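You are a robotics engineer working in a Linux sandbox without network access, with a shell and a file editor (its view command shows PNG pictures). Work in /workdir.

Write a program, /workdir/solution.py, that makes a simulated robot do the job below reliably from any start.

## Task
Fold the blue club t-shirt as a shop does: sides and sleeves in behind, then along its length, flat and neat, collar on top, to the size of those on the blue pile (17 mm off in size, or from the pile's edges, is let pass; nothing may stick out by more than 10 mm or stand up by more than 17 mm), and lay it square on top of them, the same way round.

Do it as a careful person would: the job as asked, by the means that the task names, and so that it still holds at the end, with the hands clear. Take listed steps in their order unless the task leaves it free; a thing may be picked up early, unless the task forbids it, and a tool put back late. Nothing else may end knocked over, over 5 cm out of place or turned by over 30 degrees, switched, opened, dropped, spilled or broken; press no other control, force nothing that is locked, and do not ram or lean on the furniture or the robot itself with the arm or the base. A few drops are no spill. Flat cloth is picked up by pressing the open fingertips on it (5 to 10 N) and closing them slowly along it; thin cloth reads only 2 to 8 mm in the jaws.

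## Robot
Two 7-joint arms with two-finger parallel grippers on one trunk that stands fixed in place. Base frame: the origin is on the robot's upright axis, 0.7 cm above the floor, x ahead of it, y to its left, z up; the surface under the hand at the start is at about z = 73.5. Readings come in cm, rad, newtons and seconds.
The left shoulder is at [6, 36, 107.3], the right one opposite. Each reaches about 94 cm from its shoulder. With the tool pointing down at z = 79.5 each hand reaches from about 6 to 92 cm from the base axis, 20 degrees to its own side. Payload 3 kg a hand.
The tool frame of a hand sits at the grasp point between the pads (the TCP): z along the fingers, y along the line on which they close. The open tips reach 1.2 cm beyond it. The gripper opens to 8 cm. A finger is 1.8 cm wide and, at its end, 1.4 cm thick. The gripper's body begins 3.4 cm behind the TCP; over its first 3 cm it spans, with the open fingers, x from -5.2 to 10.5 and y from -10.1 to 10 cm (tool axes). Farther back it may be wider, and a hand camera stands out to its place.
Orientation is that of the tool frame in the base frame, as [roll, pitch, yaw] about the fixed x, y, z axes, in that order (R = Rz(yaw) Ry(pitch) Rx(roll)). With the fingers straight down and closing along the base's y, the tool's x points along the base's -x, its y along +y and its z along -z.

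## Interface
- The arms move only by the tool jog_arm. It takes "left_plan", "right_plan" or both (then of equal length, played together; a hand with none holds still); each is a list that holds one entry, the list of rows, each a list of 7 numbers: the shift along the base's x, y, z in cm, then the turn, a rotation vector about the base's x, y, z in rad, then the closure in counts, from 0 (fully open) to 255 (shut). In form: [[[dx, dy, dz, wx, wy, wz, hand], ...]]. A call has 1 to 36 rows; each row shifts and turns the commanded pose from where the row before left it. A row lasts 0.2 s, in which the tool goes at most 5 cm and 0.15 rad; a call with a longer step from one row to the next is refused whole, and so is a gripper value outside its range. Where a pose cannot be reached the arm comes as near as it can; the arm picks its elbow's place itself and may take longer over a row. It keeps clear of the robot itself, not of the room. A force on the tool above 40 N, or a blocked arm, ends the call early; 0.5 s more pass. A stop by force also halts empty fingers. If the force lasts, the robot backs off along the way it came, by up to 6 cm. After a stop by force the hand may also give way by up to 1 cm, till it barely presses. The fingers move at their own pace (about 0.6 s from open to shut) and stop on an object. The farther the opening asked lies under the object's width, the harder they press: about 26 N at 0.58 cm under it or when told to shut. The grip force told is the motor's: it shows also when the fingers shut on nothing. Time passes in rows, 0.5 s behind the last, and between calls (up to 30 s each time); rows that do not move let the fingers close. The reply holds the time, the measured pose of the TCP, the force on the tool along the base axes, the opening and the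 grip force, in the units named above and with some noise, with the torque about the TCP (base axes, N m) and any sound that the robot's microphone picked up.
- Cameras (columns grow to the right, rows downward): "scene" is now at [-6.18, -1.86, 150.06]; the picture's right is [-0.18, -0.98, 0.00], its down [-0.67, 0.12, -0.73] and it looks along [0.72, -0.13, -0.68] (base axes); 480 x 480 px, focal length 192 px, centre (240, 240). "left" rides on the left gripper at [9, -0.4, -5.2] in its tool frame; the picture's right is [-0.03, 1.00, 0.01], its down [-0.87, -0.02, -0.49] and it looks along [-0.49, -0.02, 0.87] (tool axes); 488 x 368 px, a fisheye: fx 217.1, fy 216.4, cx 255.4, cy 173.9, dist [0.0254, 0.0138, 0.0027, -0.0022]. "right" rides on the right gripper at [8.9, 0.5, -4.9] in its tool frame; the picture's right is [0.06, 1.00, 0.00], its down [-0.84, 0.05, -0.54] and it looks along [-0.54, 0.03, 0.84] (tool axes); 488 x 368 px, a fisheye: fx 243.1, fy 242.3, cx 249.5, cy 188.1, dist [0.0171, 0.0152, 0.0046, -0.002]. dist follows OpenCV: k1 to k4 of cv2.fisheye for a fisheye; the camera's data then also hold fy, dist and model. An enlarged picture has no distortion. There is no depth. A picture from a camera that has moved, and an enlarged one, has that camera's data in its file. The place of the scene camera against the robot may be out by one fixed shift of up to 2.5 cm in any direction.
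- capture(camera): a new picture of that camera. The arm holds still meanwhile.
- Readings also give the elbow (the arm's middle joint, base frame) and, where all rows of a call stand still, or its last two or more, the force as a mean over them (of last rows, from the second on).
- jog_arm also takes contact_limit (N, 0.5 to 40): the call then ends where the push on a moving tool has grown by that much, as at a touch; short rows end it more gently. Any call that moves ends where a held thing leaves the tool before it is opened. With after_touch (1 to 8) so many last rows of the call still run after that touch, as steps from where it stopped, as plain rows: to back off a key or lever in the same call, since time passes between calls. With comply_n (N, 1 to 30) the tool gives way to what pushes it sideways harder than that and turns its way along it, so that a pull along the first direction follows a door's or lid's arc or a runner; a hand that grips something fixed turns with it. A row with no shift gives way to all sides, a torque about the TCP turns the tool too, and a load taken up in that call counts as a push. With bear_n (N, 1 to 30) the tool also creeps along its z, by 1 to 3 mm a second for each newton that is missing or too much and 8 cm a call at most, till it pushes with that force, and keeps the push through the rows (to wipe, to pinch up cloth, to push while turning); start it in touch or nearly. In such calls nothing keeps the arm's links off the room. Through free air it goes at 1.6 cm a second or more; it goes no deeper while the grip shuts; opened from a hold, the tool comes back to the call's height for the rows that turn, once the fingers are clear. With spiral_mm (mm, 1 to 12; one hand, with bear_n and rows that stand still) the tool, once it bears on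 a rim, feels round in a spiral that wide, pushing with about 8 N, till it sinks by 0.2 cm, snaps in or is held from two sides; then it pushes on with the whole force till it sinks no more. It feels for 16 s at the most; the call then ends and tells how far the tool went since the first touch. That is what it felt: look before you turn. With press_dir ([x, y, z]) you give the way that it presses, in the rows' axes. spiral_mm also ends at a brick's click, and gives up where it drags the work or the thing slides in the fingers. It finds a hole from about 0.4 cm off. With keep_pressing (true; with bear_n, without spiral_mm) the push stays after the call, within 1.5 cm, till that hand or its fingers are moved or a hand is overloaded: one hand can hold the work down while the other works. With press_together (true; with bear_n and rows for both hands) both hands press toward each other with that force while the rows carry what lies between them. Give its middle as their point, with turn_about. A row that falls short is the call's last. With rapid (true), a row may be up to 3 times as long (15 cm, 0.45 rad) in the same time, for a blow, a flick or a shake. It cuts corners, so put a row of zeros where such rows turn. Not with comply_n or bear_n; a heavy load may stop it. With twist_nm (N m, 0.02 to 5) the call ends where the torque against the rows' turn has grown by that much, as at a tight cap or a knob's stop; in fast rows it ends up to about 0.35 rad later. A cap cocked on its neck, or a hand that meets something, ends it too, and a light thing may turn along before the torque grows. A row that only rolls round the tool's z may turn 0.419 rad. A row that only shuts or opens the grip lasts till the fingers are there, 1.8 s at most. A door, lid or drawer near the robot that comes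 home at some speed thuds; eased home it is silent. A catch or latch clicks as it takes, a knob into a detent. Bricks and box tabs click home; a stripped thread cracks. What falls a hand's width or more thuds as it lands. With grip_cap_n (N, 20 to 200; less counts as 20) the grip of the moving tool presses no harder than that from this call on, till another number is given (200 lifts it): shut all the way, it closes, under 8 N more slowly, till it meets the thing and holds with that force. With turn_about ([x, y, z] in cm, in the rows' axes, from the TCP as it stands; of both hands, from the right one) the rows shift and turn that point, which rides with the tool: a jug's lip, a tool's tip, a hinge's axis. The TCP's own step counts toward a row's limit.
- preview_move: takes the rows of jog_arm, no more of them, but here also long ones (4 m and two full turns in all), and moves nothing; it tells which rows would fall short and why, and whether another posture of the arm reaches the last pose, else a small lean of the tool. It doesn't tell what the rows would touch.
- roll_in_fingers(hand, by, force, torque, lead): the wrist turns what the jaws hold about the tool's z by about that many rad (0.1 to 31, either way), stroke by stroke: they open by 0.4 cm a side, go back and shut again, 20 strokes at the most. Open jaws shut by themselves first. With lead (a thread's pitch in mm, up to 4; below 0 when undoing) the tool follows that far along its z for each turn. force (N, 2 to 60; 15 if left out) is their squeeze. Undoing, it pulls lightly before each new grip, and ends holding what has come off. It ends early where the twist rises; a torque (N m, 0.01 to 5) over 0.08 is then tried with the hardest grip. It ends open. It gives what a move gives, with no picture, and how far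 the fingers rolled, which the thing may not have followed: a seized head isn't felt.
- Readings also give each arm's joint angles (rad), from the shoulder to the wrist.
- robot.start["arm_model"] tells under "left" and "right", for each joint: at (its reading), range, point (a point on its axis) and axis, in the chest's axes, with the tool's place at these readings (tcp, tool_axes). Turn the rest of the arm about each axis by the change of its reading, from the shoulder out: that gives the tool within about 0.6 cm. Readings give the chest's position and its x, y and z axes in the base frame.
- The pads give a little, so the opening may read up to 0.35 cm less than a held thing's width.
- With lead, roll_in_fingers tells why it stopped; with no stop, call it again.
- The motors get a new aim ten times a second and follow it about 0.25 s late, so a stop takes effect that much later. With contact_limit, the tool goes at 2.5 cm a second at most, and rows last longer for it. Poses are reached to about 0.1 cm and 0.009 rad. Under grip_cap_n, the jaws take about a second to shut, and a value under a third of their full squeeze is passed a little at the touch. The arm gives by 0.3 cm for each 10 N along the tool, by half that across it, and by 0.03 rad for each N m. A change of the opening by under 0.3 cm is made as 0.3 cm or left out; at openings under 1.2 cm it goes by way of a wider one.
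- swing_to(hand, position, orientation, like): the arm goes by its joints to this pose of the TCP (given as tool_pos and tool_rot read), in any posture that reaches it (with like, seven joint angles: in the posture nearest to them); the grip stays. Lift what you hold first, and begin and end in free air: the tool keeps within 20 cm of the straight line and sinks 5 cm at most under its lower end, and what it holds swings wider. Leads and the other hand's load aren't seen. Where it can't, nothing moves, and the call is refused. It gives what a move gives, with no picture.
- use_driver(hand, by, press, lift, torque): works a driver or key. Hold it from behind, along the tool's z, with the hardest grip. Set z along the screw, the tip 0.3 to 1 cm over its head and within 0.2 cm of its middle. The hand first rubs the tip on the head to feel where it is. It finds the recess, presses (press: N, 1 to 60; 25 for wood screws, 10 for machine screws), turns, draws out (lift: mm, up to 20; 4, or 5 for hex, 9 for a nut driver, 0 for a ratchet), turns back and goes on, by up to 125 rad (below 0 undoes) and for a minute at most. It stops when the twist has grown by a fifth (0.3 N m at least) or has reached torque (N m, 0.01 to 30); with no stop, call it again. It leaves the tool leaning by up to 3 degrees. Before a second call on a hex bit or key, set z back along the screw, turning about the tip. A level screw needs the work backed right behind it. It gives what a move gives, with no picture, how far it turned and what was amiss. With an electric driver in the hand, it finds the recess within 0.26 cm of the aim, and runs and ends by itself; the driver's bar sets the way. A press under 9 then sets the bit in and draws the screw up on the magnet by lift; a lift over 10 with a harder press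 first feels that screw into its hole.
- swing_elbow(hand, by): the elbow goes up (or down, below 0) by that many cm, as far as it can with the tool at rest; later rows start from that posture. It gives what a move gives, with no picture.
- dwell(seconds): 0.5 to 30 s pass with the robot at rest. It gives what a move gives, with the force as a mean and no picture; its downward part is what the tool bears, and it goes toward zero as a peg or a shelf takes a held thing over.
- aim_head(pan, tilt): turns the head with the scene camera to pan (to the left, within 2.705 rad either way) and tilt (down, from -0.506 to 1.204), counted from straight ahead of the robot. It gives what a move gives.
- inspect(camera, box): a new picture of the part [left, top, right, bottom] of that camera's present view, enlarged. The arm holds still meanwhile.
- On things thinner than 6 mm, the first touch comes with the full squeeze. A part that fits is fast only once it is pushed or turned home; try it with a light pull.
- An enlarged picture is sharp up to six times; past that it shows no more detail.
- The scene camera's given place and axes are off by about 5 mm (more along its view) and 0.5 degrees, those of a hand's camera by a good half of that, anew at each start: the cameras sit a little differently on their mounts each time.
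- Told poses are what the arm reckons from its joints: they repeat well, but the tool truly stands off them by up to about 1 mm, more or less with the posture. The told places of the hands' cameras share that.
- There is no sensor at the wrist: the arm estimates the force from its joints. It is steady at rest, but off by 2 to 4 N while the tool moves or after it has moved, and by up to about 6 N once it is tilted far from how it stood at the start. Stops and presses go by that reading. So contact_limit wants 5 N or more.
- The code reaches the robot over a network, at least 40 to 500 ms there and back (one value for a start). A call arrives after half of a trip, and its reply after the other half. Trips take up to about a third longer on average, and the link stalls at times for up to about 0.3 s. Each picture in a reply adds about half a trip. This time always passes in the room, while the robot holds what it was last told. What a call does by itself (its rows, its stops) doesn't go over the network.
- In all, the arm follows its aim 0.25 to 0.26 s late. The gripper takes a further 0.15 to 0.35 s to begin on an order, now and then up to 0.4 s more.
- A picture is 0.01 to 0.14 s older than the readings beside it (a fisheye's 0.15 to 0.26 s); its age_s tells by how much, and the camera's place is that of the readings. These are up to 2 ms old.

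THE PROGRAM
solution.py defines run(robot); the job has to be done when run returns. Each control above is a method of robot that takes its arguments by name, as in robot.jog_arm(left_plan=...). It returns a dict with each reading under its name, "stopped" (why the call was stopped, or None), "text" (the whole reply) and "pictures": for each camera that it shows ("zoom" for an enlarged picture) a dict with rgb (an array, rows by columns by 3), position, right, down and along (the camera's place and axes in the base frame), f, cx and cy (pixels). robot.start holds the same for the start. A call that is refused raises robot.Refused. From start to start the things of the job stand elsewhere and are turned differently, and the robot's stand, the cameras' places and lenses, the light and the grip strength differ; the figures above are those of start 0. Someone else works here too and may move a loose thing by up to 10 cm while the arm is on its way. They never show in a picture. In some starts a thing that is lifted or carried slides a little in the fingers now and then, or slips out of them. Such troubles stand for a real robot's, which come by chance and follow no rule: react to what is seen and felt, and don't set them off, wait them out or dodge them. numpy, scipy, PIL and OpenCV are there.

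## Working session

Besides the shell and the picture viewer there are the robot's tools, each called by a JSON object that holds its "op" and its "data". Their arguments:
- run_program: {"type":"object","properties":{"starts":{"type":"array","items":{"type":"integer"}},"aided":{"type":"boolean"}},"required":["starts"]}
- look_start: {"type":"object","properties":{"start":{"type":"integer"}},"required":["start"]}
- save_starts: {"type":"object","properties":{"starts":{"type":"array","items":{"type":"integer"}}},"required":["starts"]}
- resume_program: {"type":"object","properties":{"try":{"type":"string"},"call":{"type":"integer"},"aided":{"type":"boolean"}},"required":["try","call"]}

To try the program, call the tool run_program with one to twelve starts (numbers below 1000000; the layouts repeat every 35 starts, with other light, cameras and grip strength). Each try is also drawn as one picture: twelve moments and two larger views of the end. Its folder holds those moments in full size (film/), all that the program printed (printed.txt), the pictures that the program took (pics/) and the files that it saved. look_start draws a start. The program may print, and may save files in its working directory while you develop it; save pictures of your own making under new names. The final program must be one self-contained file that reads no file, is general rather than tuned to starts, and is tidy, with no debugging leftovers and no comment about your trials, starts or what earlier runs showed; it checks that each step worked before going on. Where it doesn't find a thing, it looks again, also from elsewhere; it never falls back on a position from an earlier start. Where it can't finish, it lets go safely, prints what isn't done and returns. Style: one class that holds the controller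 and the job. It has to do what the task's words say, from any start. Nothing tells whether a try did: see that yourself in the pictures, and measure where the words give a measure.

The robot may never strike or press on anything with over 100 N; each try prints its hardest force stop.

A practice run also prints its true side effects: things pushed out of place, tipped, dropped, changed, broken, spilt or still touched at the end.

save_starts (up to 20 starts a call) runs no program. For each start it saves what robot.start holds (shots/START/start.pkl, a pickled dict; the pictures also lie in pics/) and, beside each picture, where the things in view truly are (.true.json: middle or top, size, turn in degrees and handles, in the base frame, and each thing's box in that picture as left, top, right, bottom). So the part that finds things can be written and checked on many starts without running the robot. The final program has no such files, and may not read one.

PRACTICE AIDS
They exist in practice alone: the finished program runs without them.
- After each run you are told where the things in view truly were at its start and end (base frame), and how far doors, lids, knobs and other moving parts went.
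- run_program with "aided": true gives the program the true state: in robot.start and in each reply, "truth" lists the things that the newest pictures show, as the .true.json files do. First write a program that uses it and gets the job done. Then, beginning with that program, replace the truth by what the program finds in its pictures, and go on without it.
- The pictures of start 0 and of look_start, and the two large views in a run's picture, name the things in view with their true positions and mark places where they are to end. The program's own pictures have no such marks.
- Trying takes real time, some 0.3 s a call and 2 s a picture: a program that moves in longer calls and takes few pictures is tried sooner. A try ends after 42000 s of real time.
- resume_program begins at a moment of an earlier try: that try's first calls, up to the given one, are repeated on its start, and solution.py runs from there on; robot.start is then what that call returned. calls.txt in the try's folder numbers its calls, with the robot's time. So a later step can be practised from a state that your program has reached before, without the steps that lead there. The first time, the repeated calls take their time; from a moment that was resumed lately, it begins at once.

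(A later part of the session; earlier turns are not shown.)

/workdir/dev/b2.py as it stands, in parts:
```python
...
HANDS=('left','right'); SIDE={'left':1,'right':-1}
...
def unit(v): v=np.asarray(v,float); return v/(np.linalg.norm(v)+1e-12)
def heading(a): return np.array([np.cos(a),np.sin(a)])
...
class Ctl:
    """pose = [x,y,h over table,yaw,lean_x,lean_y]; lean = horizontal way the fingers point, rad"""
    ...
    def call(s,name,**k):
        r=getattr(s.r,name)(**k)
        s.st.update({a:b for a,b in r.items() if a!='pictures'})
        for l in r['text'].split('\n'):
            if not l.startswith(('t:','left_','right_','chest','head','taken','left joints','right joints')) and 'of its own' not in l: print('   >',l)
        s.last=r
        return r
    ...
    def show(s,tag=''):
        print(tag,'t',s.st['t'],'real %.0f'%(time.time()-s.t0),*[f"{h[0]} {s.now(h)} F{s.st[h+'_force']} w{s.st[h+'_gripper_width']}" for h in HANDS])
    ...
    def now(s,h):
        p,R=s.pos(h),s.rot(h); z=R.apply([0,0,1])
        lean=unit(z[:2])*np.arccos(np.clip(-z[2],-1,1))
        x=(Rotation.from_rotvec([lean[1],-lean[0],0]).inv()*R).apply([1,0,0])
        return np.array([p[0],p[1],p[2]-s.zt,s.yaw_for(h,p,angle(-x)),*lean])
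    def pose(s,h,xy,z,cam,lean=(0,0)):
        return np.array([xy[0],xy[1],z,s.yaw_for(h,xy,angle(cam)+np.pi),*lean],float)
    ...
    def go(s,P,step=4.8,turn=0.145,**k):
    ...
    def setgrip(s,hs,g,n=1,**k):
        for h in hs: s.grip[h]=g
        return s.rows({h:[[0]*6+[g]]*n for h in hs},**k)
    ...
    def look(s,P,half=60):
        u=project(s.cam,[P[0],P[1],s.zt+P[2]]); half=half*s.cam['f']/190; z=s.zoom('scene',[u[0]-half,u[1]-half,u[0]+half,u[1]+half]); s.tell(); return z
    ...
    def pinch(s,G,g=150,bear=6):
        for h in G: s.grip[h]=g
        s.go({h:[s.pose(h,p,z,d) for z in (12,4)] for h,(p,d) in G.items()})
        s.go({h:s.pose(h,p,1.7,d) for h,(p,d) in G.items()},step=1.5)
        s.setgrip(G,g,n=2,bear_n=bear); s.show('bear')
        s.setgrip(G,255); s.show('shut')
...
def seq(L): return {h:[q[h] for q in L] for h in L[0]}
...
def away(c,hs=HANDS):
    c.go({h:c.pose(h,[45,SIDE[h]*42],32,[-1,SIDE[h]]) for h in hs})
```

View /tmp/m.png

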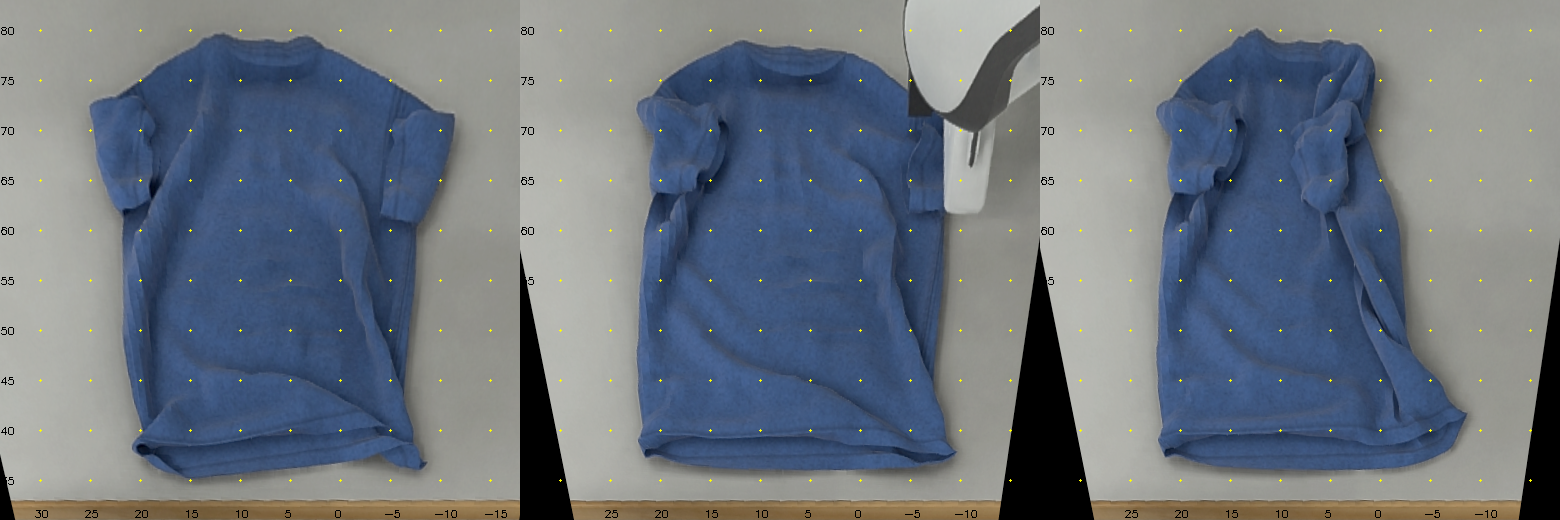

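```bash
cd /workdir && cat dev/b2.py && cat dev/geo.py dev/tv.py dev/mont.py dev/last.sh && ls runs | head -80
```

```text
import time, pickle
import numpy as np, cv2
from scipy.spatial.transform import Rotation
_log=open('log.txt','w',buffering=1)
def print(*a): _log.write(' '.join(map(str,a))+'\n')
np.set_printoptions(precision=2,suppress=True,linewidth=200)
HANDS=('left','right'); SIDE={'left':1,'right':-1}
FINGERS_DOWN=Rotation.from_matrix(np.diag([-1.,1,-1]))
def unit(v): v=np.asarray(v,float); return v/(np.linalg.norm(v)+1e-12)
def heading(a): return np.array([np.cos(a),np.sin(a)])
def angle(v): return np.arctan2(v[1],v[0])
def perp(v): return np.array([-v[1],v[0]])
def wrap(a): return (a+np.pi)%(2*np.pi)-np.pi
def project(cam,P):
    d=np.asarray(P,float)-cam['position']
    x,y,z=d@cam['right'],d@cam['down'],d@cam['along']
    if cam.get('model')=='fisheye':
        r=np.hypot(x,y)+1e-9; th=np.arctan2(r,z); k=cam['dist']
        t=th*(1+k[0]*th**2+k[1]*th**4+k[2]*th**6+k[3]*th**8)/r
    else: t=1/z
    return np.stack([cam['cx']+cam['f']*x*t,cam['cy']+cam.get('fy',cam['f'])*y*t],-1)
class Ctl:
    """pose = [x,y,h over table,yaw,lean_x,lean_y]; lean = horizontal way the fingers point, rad"""
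    def __init__(s,robot,zt):
        s.r=robot; s.st=dict(robot.start); s.zt=zt; s.t0=time.time()
        if 'left_tool_pos' not in s.st: s.call('dwell',seconds=0.5)
        s.grip={h:(255 if s.st[h+'_gripper_force']>5 else int(np.clip(255*(1-s.st[h+'_gripper_width']/8),0,255))) for h in HANDS}
        s.sh={h:np.array([6,36*SIDE[h],107.3]) for h in HANDS}
        s.cam=s.cap('scene')
    def call(s,name,**k):
        r=getattr(s.r,name)(**k)
        s.st.update({a:b for a,b in r.items() if a!='pictures'})
        for l in r['text'].split('\n'):
            if not l.startswith(('t:','left_','right_','chest','head','taken','left joints','right joints')) and 'of its own' not in l: print('   >',l)
        s.last=r
        return r
    def pos(s,h): return np.array(s.st[h+'_tool_pos'],float)
    def rot(s,h): return Rotation.from_euler('xyz',s.st[h+'_tool_rot'])
    def show(s,tag=''):
        print(tag,'t',s.st['t'],'real %.0f'%(time.time()-s.t0),*[f"{h[0]} {s.now(h)} F{s.st[h+'_force']} w{s.st[h+'_gripper_width']}" for h in HANDS])
    def yaw_for(s,h,xy,yaw):
        mid=angle(np.asarray(xy)[:2]-s.sh[h][:2])-SIDE[h]*np.pi/4
        return mid+wrap(yaw-mid)
    def now(s,h):
        p,R=s.pos(h),s.rot(h); z=R.apply([0,0,1])
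        lean=unit(z[:2])*np.arccos(np.clip(-z[2],-1,1))
        x=(Rotation.from_rotvec([lean[1],-lean[0],0]).inv()*R).apply([1,0,0])
        return np.array([p[0],p[1],p[2]-s.zt,s.yaw_for(h,p,angle(-x)),*lean])
    def pose(s,h,xy,z,cam,lean=(0,0)):
        return np.array([xy[0],xy[1],z,s.yaw_for(h,xy,angle(cam)+np.pi),*lean],float)
    def frame(s,h,q):
        p=np.array([q[0],q[1],q[2]+s.zt]); out=unit((p-s.sh[h])[:2])
        for extra in np.arange(0,1.2,0.02):
            lean=q[4:6]+out*extra
            R=Rotation.from_rotvec([lean[1],-lean[0],0])*Rotation.from_euler('z',q[3])*FINGERS_DOWN
            z=R.apply([0,0,1]); d=p-20.7*z-s.sh[h]; a=d@z
            if np.hypot(a,np.linalg.norm(d-a*z)-8.8)<70.3: break
        return p,R
    def go(s,P,step=4.8,turn=0.145,**k):
        P={h:np.vstack([s.now(h),np.atleast_2d(v)]) for h,v in P.items()}
        F={h:[(s.pos(h),s.rot(h))] for h in P}
        for i in range(1,len(next(iter(P.values())))):
            n=max(max(np.linalg.norm(v[i,:3]-v[i-1,:3])/step,np.linalg.norm(v[i,3:]-v[i-1,3:])/turn,1) for v in P.values()); n=int(np.ceil(n))
            for h,v in P.items(): F[h]+=[s.frame(h,v[i-1]+(v[i]-v[i-1])*(j+1)/n) for j in range(n)]
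        rows={h:[] for h in P}
        for i in range(1,len(next(iter(F.values())))):
            D={h:np.r_[f[i][0]-f[i-1][0],(f[i][1]*f[i-1][1].inv()).as_rotvec()] for h,f in F.items()}
            n=int(np.ceil(max(max(np.linalg.norm(d[3:])/0.149,np.linalg.norm(d[:3])/4.99,1) for d in D.values())))
            for h,d in D.items(): rows[h]+=[[*(d/n),s.grip[h]]]*n
        return s.rows(rows,**k)
    def rows(s,rows,**k):
        n=len(next(iter(rows.values())))
        for i in range(0,n,36):
            r=s.call('jog_arm',**{h+'_plan':[[[float(x) for x in q] for q in v[i:i+36]]] for h,v in rows.items()},**k)
            if r.get('stopped'): break
        return r
    def setgrip(s,hs,g,n=1,**k):
        for h in hs: s.grip[h]=g
        return s.rows({h:[[0]*6+[g]]*n for h in hs},**k)
    def cap(s,c): return s.call('capture',camera=c)['pictures'][c]
    def zoom(s,c,box): return s.call('inspect',camera=c,box=[int(b) for b in box])['pictures']['zoom']
    def shirt(s):
        for t in s.st.get('truth',[]):
            if t['name'].startswith('blue club'): return t
    def tell(s):
        t=s.shirt()
        if t: print('   shirt',t['own_corners'],t['neck'],t['lies_open'],t['top_z'])
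    def look(s,P,half=60):
        u=project(s.cam,[P[0],P[1],s.zt+P[2]]); half=half*s.cam['f']/190; z=s.zoom('scene',[u[0]-half,u[1]-half,u[0]+half,u[1]+half]); s.tell(); return z
    def park(s,hs=HANDS):
        s.go({h:[s.now(h)+[0,0,8,0,0,0],s.pose(h,[45,SIDE[h]*42],32,[-1,SIDE[h]])] for h in hs})
        for h in hs:
            if abs(s.st[h+'_joint angles'][2])>0.3:
                print('   reset',h,s.st[h+'_joint angles'])
                s.call('swing_to',hand=h,position=s.st[h+'_tool_pos'],orientation=s.st[h+'_tool_rot'],like=[-0.15,-0.45,0,2.5,0,1.1,-0.9]); print('    ->',s.st[h+'_joint angles'])
    def above(s,h,xy,z=42,half=None,shifts=(0,)):
        out=[]
        for dy in shifts:
            s.go({h:s.pose(h,[xy[0]+7,xy[1]+dy],z-7.5,[-1,0],(-0.3,0))}); s.call('dwell',seconds=0.5)
            p=s.cap(h); u=project(p,[*xy,s.zt]); k=half or 140
            out.append(s.zoom(h,[u[0]-k,max(0,u[1]-k),u[0]+k,u[1]+k]))
        s.tell(); return out
    def pinch(s,G,g=150,bear=6):
        for h in G: s.grip[h]=g
        s.go({h:[s.pose(h,p,z,d) for z in (12,4)] for h,(p,d) in G.items()})
        s.go({h:s.pose(h,p,1.7,d) for h,(p,d) in G.items()},step=1.5)
        s.setgrip(G,g,n=2,bear_n=bear); s.show('bear')
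        s.setgrip(G,255); s.show('shut')
    def pair(c,m,z,w,a=0,bend=0.0):
        n=heading(a+np.pi/2); f=-heading(a)
        return {h:c.pose(h,np.array(m)+SIDE[h]*w*n,z,SIDE[h]*n+bend*f) for h in HANDS}
def seq(L): return {h:[q[h] for q in L] for h in L[0]}
def flip(c,h,to,tilt=0.6,zend=2.4,hk=0.8,n=6,g=150):
    q=c.now(h); d=np.asarray(to,float)-q[:2]; r=np.linalg.norm(d)/2; u=unit(d)
    L=[]
    for a in np.linspace(0,np.pi,n+1)[1:]:
        f=(1-np.cos(a))/2
        L.append([*(q[:2]+d*f),q[2]+(zend-q[2])*f+hk*r*np.sin(a),q[3],*(-u*tilt*min(1,a/(np.pi/2)))])
    c.go({h:L},step=3); c.show('flipped')
    c.setgrip([h],g)
    q=c.now(h); c.go({h:[q+[*(u*2),4,0,0,0],[*(q[:2]-u*8),12,q[3],0,0]]})
def away(c,hs=HANDS):
    c.go({h:c.pose(h,[45,SIDE[h]*42],32,[-1,SIDE[h]]) for h in hs})
import numpy as np, cv2, json, pickle
def project(cam,P):
    d=np.asarray(P,float)-cam['position']
    x,y,z=d@cam['right'],d@cam['down'],d@cam['along']
    if cam.get('model')=='fisheye':
        r=np.hypot(x,y)+1e-9; th=np.arctan2(r,z); k=cam['dist']
        t=th*(1+k[0]*th**2+k[1]*th**4+k[2]*th**6+k[3]*th**8)/r
    else: t=1/z
    return np.stack([cam['cx']+cam['f']*x*t,cam['cy']+cam.get('fy',cam['f'])*y*t],-1)
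def load(f):
    c=json.load(open(f[:-4]+'.json'))
    for k in ('position','right','down','along','dist'):
        if k in c: c[k]=np.array(c[k])
    c['rgb']=cv2.imread(f)[...,::-1].copy(); return c
def top(cam,z,x0,x1,y0,y1,k,grid=10):
    X,Y=np.meshgrid(np.arange(x1,x0,-1/k),np.arange(y1,y0,-1/k),indexing='ij')
    uv=project(cam,np.stack([X,Y,X*0+z],-1)).astype(np.float32)
    im=cv2.remap(cam['rgb'],uv[...,0],uv[...,1],cv2.INTER_LINEAR)[...,::-1].copy()
    if grid:
        for x in range(int(np.ceil(x0/grid))*grid,int(x1)+1,grid):
            for y in range(int(np.ceil(y0/grid))*grid,int(y1)+1,grid):
                cv2.circle(im,(int((y1-y)*k),int((x1-x)*k)),1,(0,255,255) if (x%50 and y%50) else (0,0,255),-1)
    return im
def truth(s):
    T={}; pile=[]
    for c in ('scene','left','right'):
        for x in json.load(open(f'/workdir/shots/{s}/pics/000_{c}.true.json'))['things']:
            if x['name'].startswith('folded'): pile.append(x)
            else: T[x['name']]=x
    return T,pile
import sys; sys.path.insert(0,'/workdir/dev')
from geo import *; from mont import mont
def tv(f,z,cx,cy,r=26,k=10):
    im=top(load(f),z,cx-r,cx+r,cy-r,cy+r,k,grid=0)
    im=np.clip(255*(im/255.)**0.75,0,255).astype(np.uint8)
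    for x in range(int(np.ceil((cx-r)/5))*5,int(cx+r),5):
        cv2.putText(im,str(x),(0,int((cx+r-x)*k)+4),0,.35,(0,0,0),1)
        for y in range(int(np.ceil((cy-r)/5))*5,int(cy+r),5):
            cv2.circle(im,(int((cy+r-y)*k),int((cx+r-x)*k)),1,(0,255,255),-1)
            cv2.putText(im,str(y),(int((cy+r-y)*k)-6,im.shape[0]-3),0,.35,(0,0,0),1)
    return im
if __name__=='__main__':
    a=sys.argv; z,cx,cy,r=map(float,a[1:5])
    mont([tv(f,z,cx,cy,r,260/r) for f in a[5:]],cols=min(3,len(a)-5),size=520)
import sys, cv2, numpy as np, os
def mont(files,out='/tmp/m.png',cols=3,size=488):
    ims=[]
    for f in files:
        im=cv2.imread(f) if isinstance(f,str) else f
        k=size/max(im.shape[:2]); im=cv2.resize(im,None,fx=k,fy=k,interpolation=cv2.INTER_AREA if k<1 else cv2.INTER_CUBIC)
        if isinstance(f,str): cv2.putText(im,f.replace('runs/','').replace('pics/','')[-40:],(3,14),0,0.45,(0,255,255),1)
        ims.append(im)
    H=max(i.shape[0] for i in ims); W=max(i.shape[1] for i in ims)
    ims=[cv2.copyMakeBorder(i,0,H-i.shape[0],0,W-i.shape[1],0) for i in ims]
    while len(ims)%cols: ims.append(ims[0]*0)
    cv2.imwrite(out,np.vstack([np.hstack(ims[i:i+cols]) for i in range(0,len(ims),cols)]))
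if __name__=='__main__':
    mont(sys.argv[3:],cols=int(sys.argv[1]),size=int(sys.argv[2]))
cd /workdir; date; d=$(ls -d runs/* | tail -1); grep -v "^left_\|^right_\|^chest\|^head" $d/log.txt | cut -c1-200; cat $d/printed.txt | tail -5; tail -1 $d/calls.txt; python3 dev/mont.py ${1:-3} ${2:-480} $d/pics/*zoom.png
003_start0
004_start0
004_start16
004_start33
004_start9
005_start0
005_start1
005_start13
005_start14
005_start15
005_start16
005_start24
005_start28
005_start4
005_start5
005_start6
005_start8
006_start15
007_start15
008_start15
009_start15
010_start15
011_start15
012_start15
```

```bash
cd /workdir && sed -n '/^def run/,$p' solution.py; cat shots/15/pics/*scene*.true.json | head -c 5000
```

```text
def run(robot):
    c=Ctl(robot,74.5); c.show()
    c.pinch({'left':([67,23.8],[0,1]),'right':([66.5,-8.2],[0,-1])})
    flip(c,'left',[67,10.6]); away(c,['left']); c.look([57,8,0],50)
    flip(c,'right',[66.5,5.8]); away(c,['right']); c.look([57,8,0],50)
{"time_s": 0.0, "things": [{"name": "blue club t-shirt", "centre": [57.1, -1.8, 77.1], "corners": [[65.3, -12.4, 75.2], [62.3, 8.4, 75.3], [46.8, 3.6, 75.1], [49.6, -8.5, 77.6]], "top_z": 81.8, "own_corners": [[58.8, -2.7, 74.6], [56.4, 3.5, 74.6], [54.8, 7.4, 75.0], [62.4, -10.1, 74.6]], "lies_open": 0.24, "neck": [59.0, 9.6, 74.6], "box": [211, 226, 259, 258]}, {"name": "folded club t-shirt", "centre": [69.3, -31.5, 77.5], "corners": [[81.7, -28.2, 78.0], [63.2, -19.7, 77.7], [55.9, -31.5, 77.7], [71.9, -44.0, 78.1]], "top_z": 78.5, "box": [269, 207, 308, 237]}, {"name": "folded club t-shirt", "centre": [68.5, -31.7, 75.5], "corners": [[81.0, -29.0, 76.2], [63.0, -19.7, 75.8], [55.1, -31.2, 75.7], [70.5, -44.3, 76.1]], "top_z": 76.5, "box": [269, 219, 308, 241]}, {"name": "pink leader spool", "centre": [54.3,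 46.6, 76.4], "size": [5.0, 5.0, 3.8], "yaw": -91.0, "tilt": 0, "foot_top_z": [74.5, 78.3], "box": [137, 240, 150, 252]}, {"name": "green cleaner bottle", "centre": [68.9, 49.1, 79.1], "size": [3.4, 3.4, 9.2], "yaw": -149.0, "tilt": 0, "foot_top_z": [74.5, 83.7], "box": [140, 215, 151, 230]}, {"name": "blue washer tub", "centre": [37.7, 45.9, 76.5], "size": [3.2, 3.2, 4.0], "yaw": -68.0, "tilt": 0, "foot_top_z": [74.5, 78.5], "box": [128, 269, 139, 280]}, {"name": "red spare spool", "centre": [47.4, 52.8, 76.4], "size": [4.3, 4.3, 3.8], "yaw": -111.0, "tilt": 0, "foot_top_z": [74.5, 78.3], "box": [119, 252, 133, 263]}, {"name": "white swab tube", "centre": [63.7, 56.0, 78.1], "size": [2.5, 2.5, 7.2], "yaw": -60.0, "tilt": 0, "foot_top_z": [74.5, 81.7], "box": [124, 225, 135, 237]}]}
```

```bash
cd /workdir && ls runs/012_start15 runs/012_start15/pics runs/011_start15/pics; python3 dev/mont.py 3 480 shots/15/pics/000_scene.png runs/011_start15/pics/*zoom.png runs/012_start15/pics/*zoom.png
```

```text
runs/011_start15/pics:
043_scene.json
043_scene.png
045_zoom.json
045_zoom.png
053_zoom.json
053_zoom.png
057_right.json
057_right.png
058_zoom.json
058_zoom.png
061_right.json
061_right.png
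062_zoom.json
062_zoom.png

runs/012_start15:
calls.txt
film
film.png
log.txt
pics
printed.txt
solution.py

runs/012_start15/pics:
055_zoom.json
055_zoom.png
056_scene.json
056_scene.png
068_zoom.json
068_zoom.png
075_zoom.json
075_zoom.png
```

View /tmp/m.png

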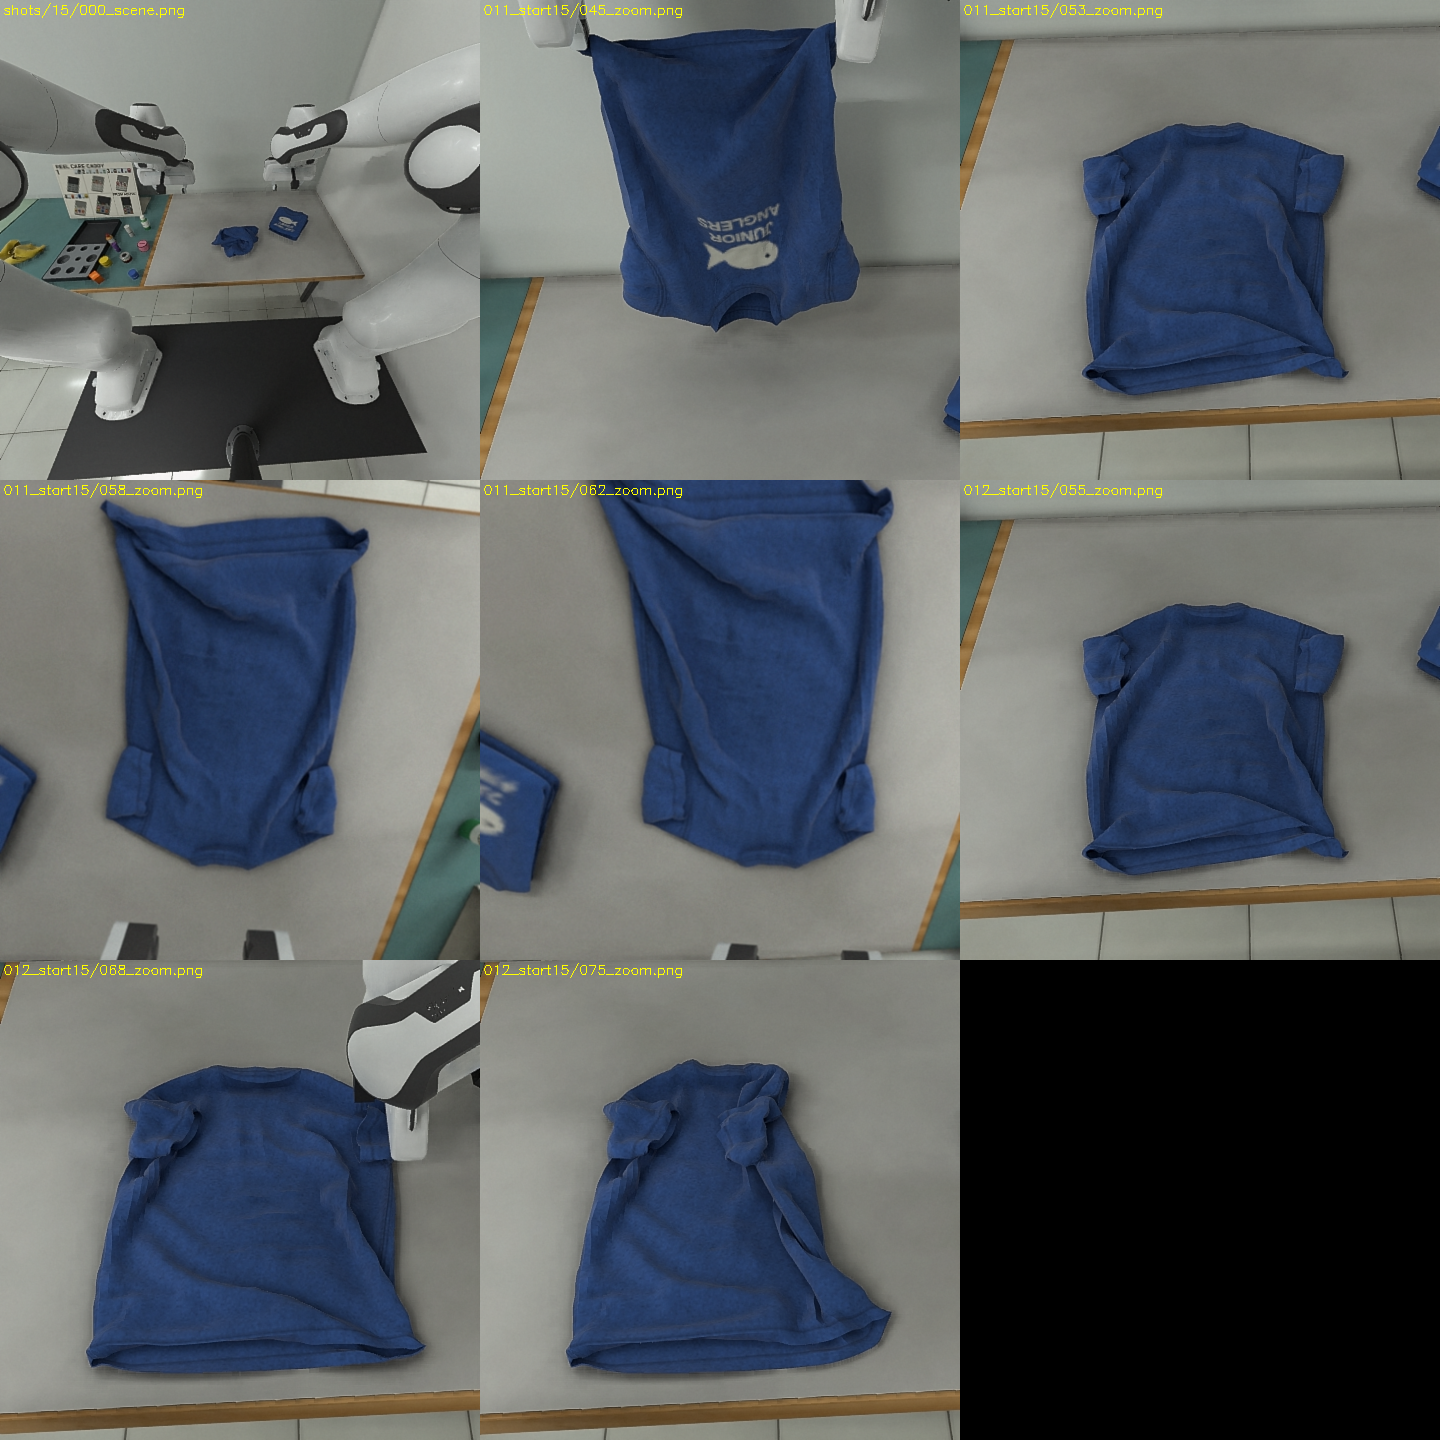

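```bash
cd /workdir && tail -5 runs/012_start15/log.txt | cut -c1-220; tail -2 runs/012_start15/calls.txt; python3 dev/tv.py 75 57 8 27 runs/011_start15/pics/053_zoom.png runs/012_start15/pics/075_zoom.png runs/011_start15/pics/058_zoom.png
```

```text
   > left hand out of reach, approached as far as the arm can: row 8 (row 8: the arm would meet the other arm; short by 1.5 cm and 0.0 rad)
flipped t 85.6 real 101 l [66.86 15.31  6.7  -1.57  0.    0.6 ] F[0.2, 0.5, -2.5] w0.44 r [66.55 -8.2   1.7   1.57  0.    0.  ] F[-2.0, 1.1, 5.2] w0.55
   shirt [[37.3, -8.3, 76.0], [37.1, 22.0, 76.3], [69.6, 15.0, 76.8], [68.4, -5.7, 75.3]] [76.5, 8.3, 75.3] 0.77 78.7
flipped t 94.0 real 183 l [45.04 42.16 31.94 -0.78  0.   -0.  ] F[-0.9, -1.9, -1.5] w3.26 r [66.46  5.81  2.46  1.57  0.13 -0.52] F[-3.0, -2.4, 8.6] w0.51
   shirt [[41.4, -7.4, 75.5], [37.1, 22.0, 76.3], [69.7, 15.3, 77.0], [69.2, 9.1, 76.0]] [77.7, 9.3, 74.7] 0.64 78.6
54 100.6 s jog_arm
55 100.7 s inspect
```

View /tmp/m.png

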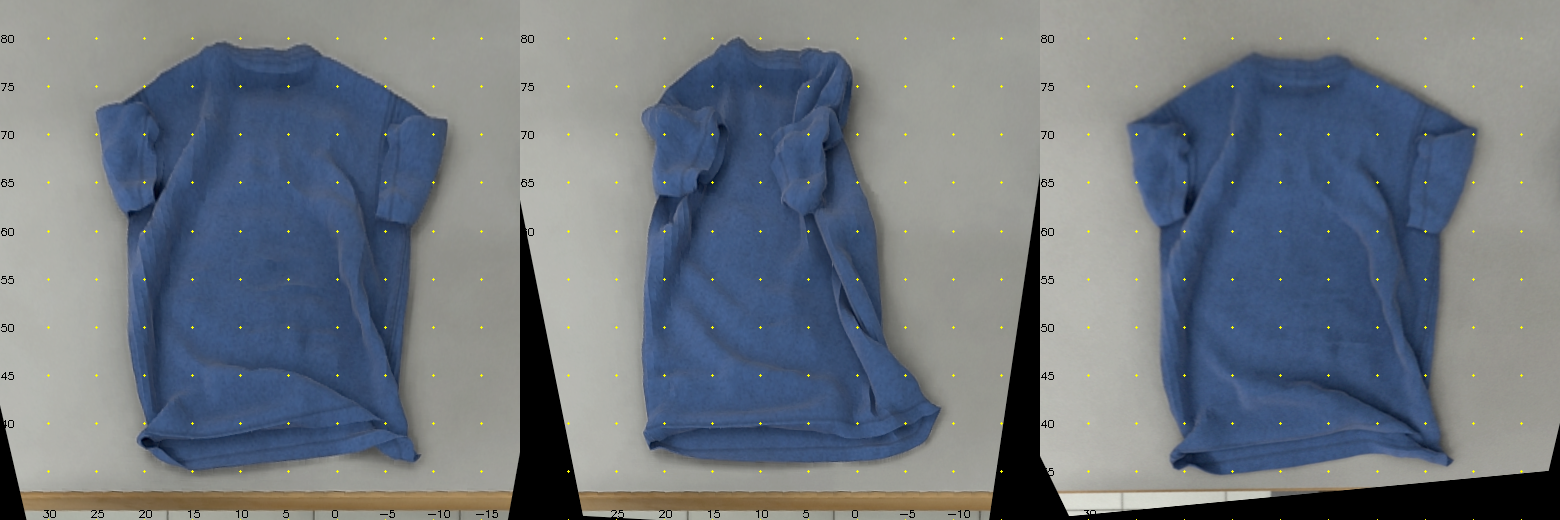

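```bash
cd /workdir
cat dev/b2.py > solution.py; cat >> solution.py <<'EOF'
def run(robot):
    c=Ctl(robot,74.5); c.show()
    dl,dr=heading(np.pi+0.35),heading(np.pi-0.35)
    c.pinch({'left':([74.0,20.0],dl),'right':([74.0,-4.0],dr)},g=165)
    def P(x,z,w,lean=0): return {'left':c.pose('left',[x,8+w],z,dl,(lean,0)),'right':c.pose('right',[x,8-w],z,dr,(lean,0))}
    c.go(seq([P(72,8,12),P(55,38,12),P(50,46,12)])); c.show('up')
    c.call('dwell',seconds=0.5); c.look([50,8,25],85)
    c.go(seq([P(32,41,12),P(40,34,12),P(70,7,12),P(76,2,12)]),step=4); c.show('down')
    c.setgrip(HANDS,150)
    c.go(seq([P(77,10,12)])); away(c); c.look([57,8,0],55)
EOF
```

```text
(no output)
```

{"op": "resume_program", "data": {"try": "011_start15", "call": 40, "aided": true}}

```text
start 15: the program ran to its end; ended at 100 s after 13 calls; force stops 0; side effects: none; picture: runs/013_start15/film.png
truly, at the start (base frame, cm): blue club t-shirt middle [57.1, -1.8, 77.1], its own corners (two of the hem, then the upper outer ends) [[58.8, -2.7, 74.6], [56.4, 3.5, 74.6], [54.8, 7.4, 75.0], [62.4, -10.1, 74.6]], the middle of its top edge [59.0, 9.6, 74.6], 24% lying open; folded club t-shirt middle [69.3, -31.5, 77.5]; folded club t-shirt middle [68.5, -31.7, 75.5]; pink leader spool middle [54.3, 46.6, 76.4], turned -91.0 degrees; green cleaner bottle middle [68.9, 49.1, 79.1], turned -149.0 degrees; blue washer tub middle [37.7, 45.9, 76.5], turned -68.0 degrees; red spare spool middle [47.4, 52.8, 76.4], turned -111.0 degrees; white swab tube middle [63.7, 56.0, 78.1], turned -60.0 degrees
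truly, at the end (base frame, cm): blue club t-shirt middle [58.4, 8.2, 75.0], its own corners (two of the hem, then the upper outer ends) [[35.5, -5.9, 75.9], [36.6, 23.5, 75.1], [64.8, 25.9, 74.6], [68.3, -12.4, 75.3]], the middle of its top edge [78.3, 8.5, 74.7], 89% lying open; blue washer tub middle [37.7, 45.9, 76.5], turned -68.0 degrees; pink leader spool middle [54.3, 46.6, 76.4], turned -91.0 degrees; red spare spool middle [47.4, 52.8, 76.4], turned -111.0 degrees; purple wax stick middle [53.3, 59.2, 77.3], turned -140.0 degrees; yellow grease jar middle [45.2, 61.2, 76.5], turned -84.0 degrees; orange bearing carton middle [36.7, 61.5, 76.6], turned -36.0 degrees; white swab tube middle [63.7, 56.0, 78.1], turned -60.0 degrees; green cleaner bottle middle [68.9, 49.1, 79.1], turned -149.0 degrees; amber oil dropper middle [57.9, 63.4, 78.7], turned -143.0 degrees; folded club t-shirt middle [69.3, -31.5, 77.5]; folded club t-shirt middle [68.5, -31.7, 75.5]
```

```bash
cd /workdir && sh dev/last.sh 3
```

```text
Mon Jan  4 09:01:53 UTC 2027
 t 72.4 real 0 l [45.09 42.05 31.79 -0.78 -0.01  0.  ] F[1.7, 0.3, -1.2] w3.3 r [ 44.95 -42.03  31.99   0.79   0.     0.  ] F[-2.3, -0.1, 1.5] w3.3
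bear t 77.9 real 18 l [74.07 20.03  1.46  0.35 -0.   -0.  ] F[-1.4, 0.0, 6.4] w2.77 r [73.93 -4.04  1.59 -0.35 -0.    0.  ] F[-1.5, -1.2, 2.6] w2.82
shut t 83.5 real 55 l [74.11 19.96  1.47  0.34 -0.   -0.01] F[-0.7, -1.0, 6.0] w0.22 r [73.92 -4.01  1.57 -0.35 -0.    0.  ] F[-2.2, 0.6, 2.2] w0.18
up t 87.5 real 79 l [50.01 20.04 45.64  0.35  0.    0.  ] F[0.1, -0.4, -2.4] w0.22 r [50.13 -4.   45.96 -0.35  0.    0.  ] F[-1.5, -0.1, -1.9] w0.18
   shirt [[45.7, -6.7, 80.4], [42.6, 18.3, 81.0], [48.1, 21.5, 106.8], [45.0, -4.2, 110.1]] [52.3, 8.5, 118.7] 0.14 119.8
down t 94.2 real 113 l [76.09 20.    2.01  0.35 -0.    0.  ] F[-1.2, -2.2, -1.3] w0.22 r [75.92 -4.07  2.15 -0.35 -0.   -0.  ] F[0.0, 0.6, 0.1] w0.18
   shirt [[35.5, -5.9, 75.9], [36.6, 23.5, 75.1], [64.8, 25.9, 74.6], [68.3, -12.4, 75.3]] [78.3, 8.5, 74.7] 0.89 77.0
53 99.9 s inspect
```

View /tmp/m.png

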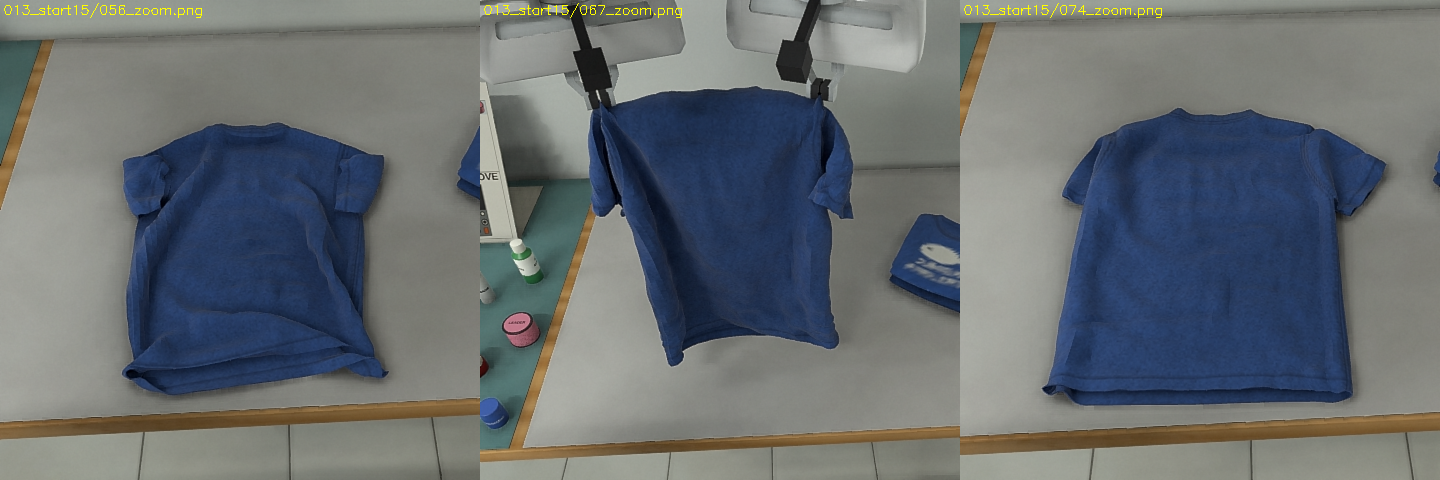

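```bash
cd /workdir
cat >> dev/b2.py <<'EOF'
def flip2(c,F,tilt,zend=2.2,hk=0.85,n=6,g=165):
    """F: hand -> (from xy, to xy)"""
    P={}
    for h,(a,b) in F.items():
        q=c.now(h); a=np.array(a,float); d=np.array(b)-a; r=np.linalg.norm(d)/2; u=unit(d)
        P[h]=[[*a,2.0,q[3],0,0]]
        for t in np.linspace(0,np.pi,n+1)[1:]:
            f=(1-np.cos(t))/2
            P[h].append([*(a+d*f),1.6+(zend-1.6)*f+hk*r*np.sin(t),q[3],*(-u*tilt*min(1,t/(np.pi*.7)))])
    c.go(P,step=4); c.show('flipped')
    c.setgrip(F,g)
    c.go({h:[c.now(h)+[*(u*1.5),4,0,0,0],[*(c.now(h)[:2]),12,c.now(h)[3],0,0]] for h in F})
EOF
cat dev/b2.py > solution.py; cat >> solution.py <<'EOF'
def run(robot):
    c=Ctl(robot,74.5); c.show()
    c.pinch({'left':([65.0,25.5],[0,1]),'right':([36.9,23.1],[0,1])},g=165)
    flip2(c,{'left':([69,30.3],[69,4.8]),'right':([36.2,22.9],[36.2,12.3])},0.6); away(c); c.look([57,8,0],50)
    c.pinch({'right':([68.3,-12.0],[1,0]),'left':([35.9,-5.5],[-1,0])},g=165)
    flip2(c,{'right':([69,-13.3],[69,12.2]),'left':([36.0,-5.7],[36.0,4.7])},0.3,zend=2.5); away(c); c.look([57,8,0],50)
EOF
```

```text
(no output)
```

{"op": "resume_program", "data": {"try": "013_start15", "call": 53, "aided": true}}

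```text
start 15: the program ran to its end; ended at 150 s after 19 calls; force stops 0; side effects: none; picture: runs/014_start15/film.png
truly, at the start (base frame, cm): blue club t-shirt middle [57.1, -1.8, 77.1], its own corners (two of the hem, then the upper outer ends) [[58.8, -2.7, 74.6], [56.4, 3.5, 74.6], [54.8, 7.4, 75.0], [62.4, -10.1, 74.6]], the middle of its top edge [59.0, 9.6, 74.6], 24% lying open; folded club t-shirt middle [69.3, -31.5, 77.5]; folded club t-shirt middle [68.5, -31.7, 75.5]; pink leader spool middle [54.3, 46.6, 76.4], turned -91.0 degrees; green cleaner bottle middle [68.9, 49.1, 79.1], turned -149.0 degrees; blue washer tub middle [37.7, 45.9, 76.5], turned -68.0 degrees; red spare spool middle [47.4, 52.8, 76.4], turned -111.0 degrees; white swab tube middle [63.7, 56.0, 78.1], turned -60.0 degrees
truly, at the end (base frame, cm): blue club t-shirt middle [58.0, 7.7, 75.4], its own corners (two of the hem, then the upper outer ends) [[35.6, 6.6, 77.1], [36.4, 9.6, 77.8], [67.7, 5.2, 76.3], [69.2, 12.0, 77.3]], the middle of its top edge [77.7, 8.3, 74.7], 44% lying open; blue washer tub middle [37.7, 45.9, 76.5], turned -68.0 degrees; pink leader spool middle [54.3, 46.6, 76.4], turned -91.0 degrees; red spare spool middle [47.4, 52.8, 76.4], turned -111.0 degrees; purple wax stick middle [53.3, 59.2, 77.3], turned -140.0 degrees; yellow grease jar middle [45.2, 61.2, 76.5], turned -84.0 degrees; orange bearing carton middle [36.7, 61.5, 76.6], turned -36.0 degrees; white swab tube middle [63.7, 56.0, 78.1], turned -60.0 degrees; green cleaner bottle middle [68.9, 49.1, 79.1], turned -149.0 degrees; amber oil dropper middle [57.9, 63.4, 78.7], turned -143.0 degrees; folded club t-shirt middle [69.3, -31.5, 77.5]; folded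 club t-shirt middle [68.5, -31.7, 75.5]
```

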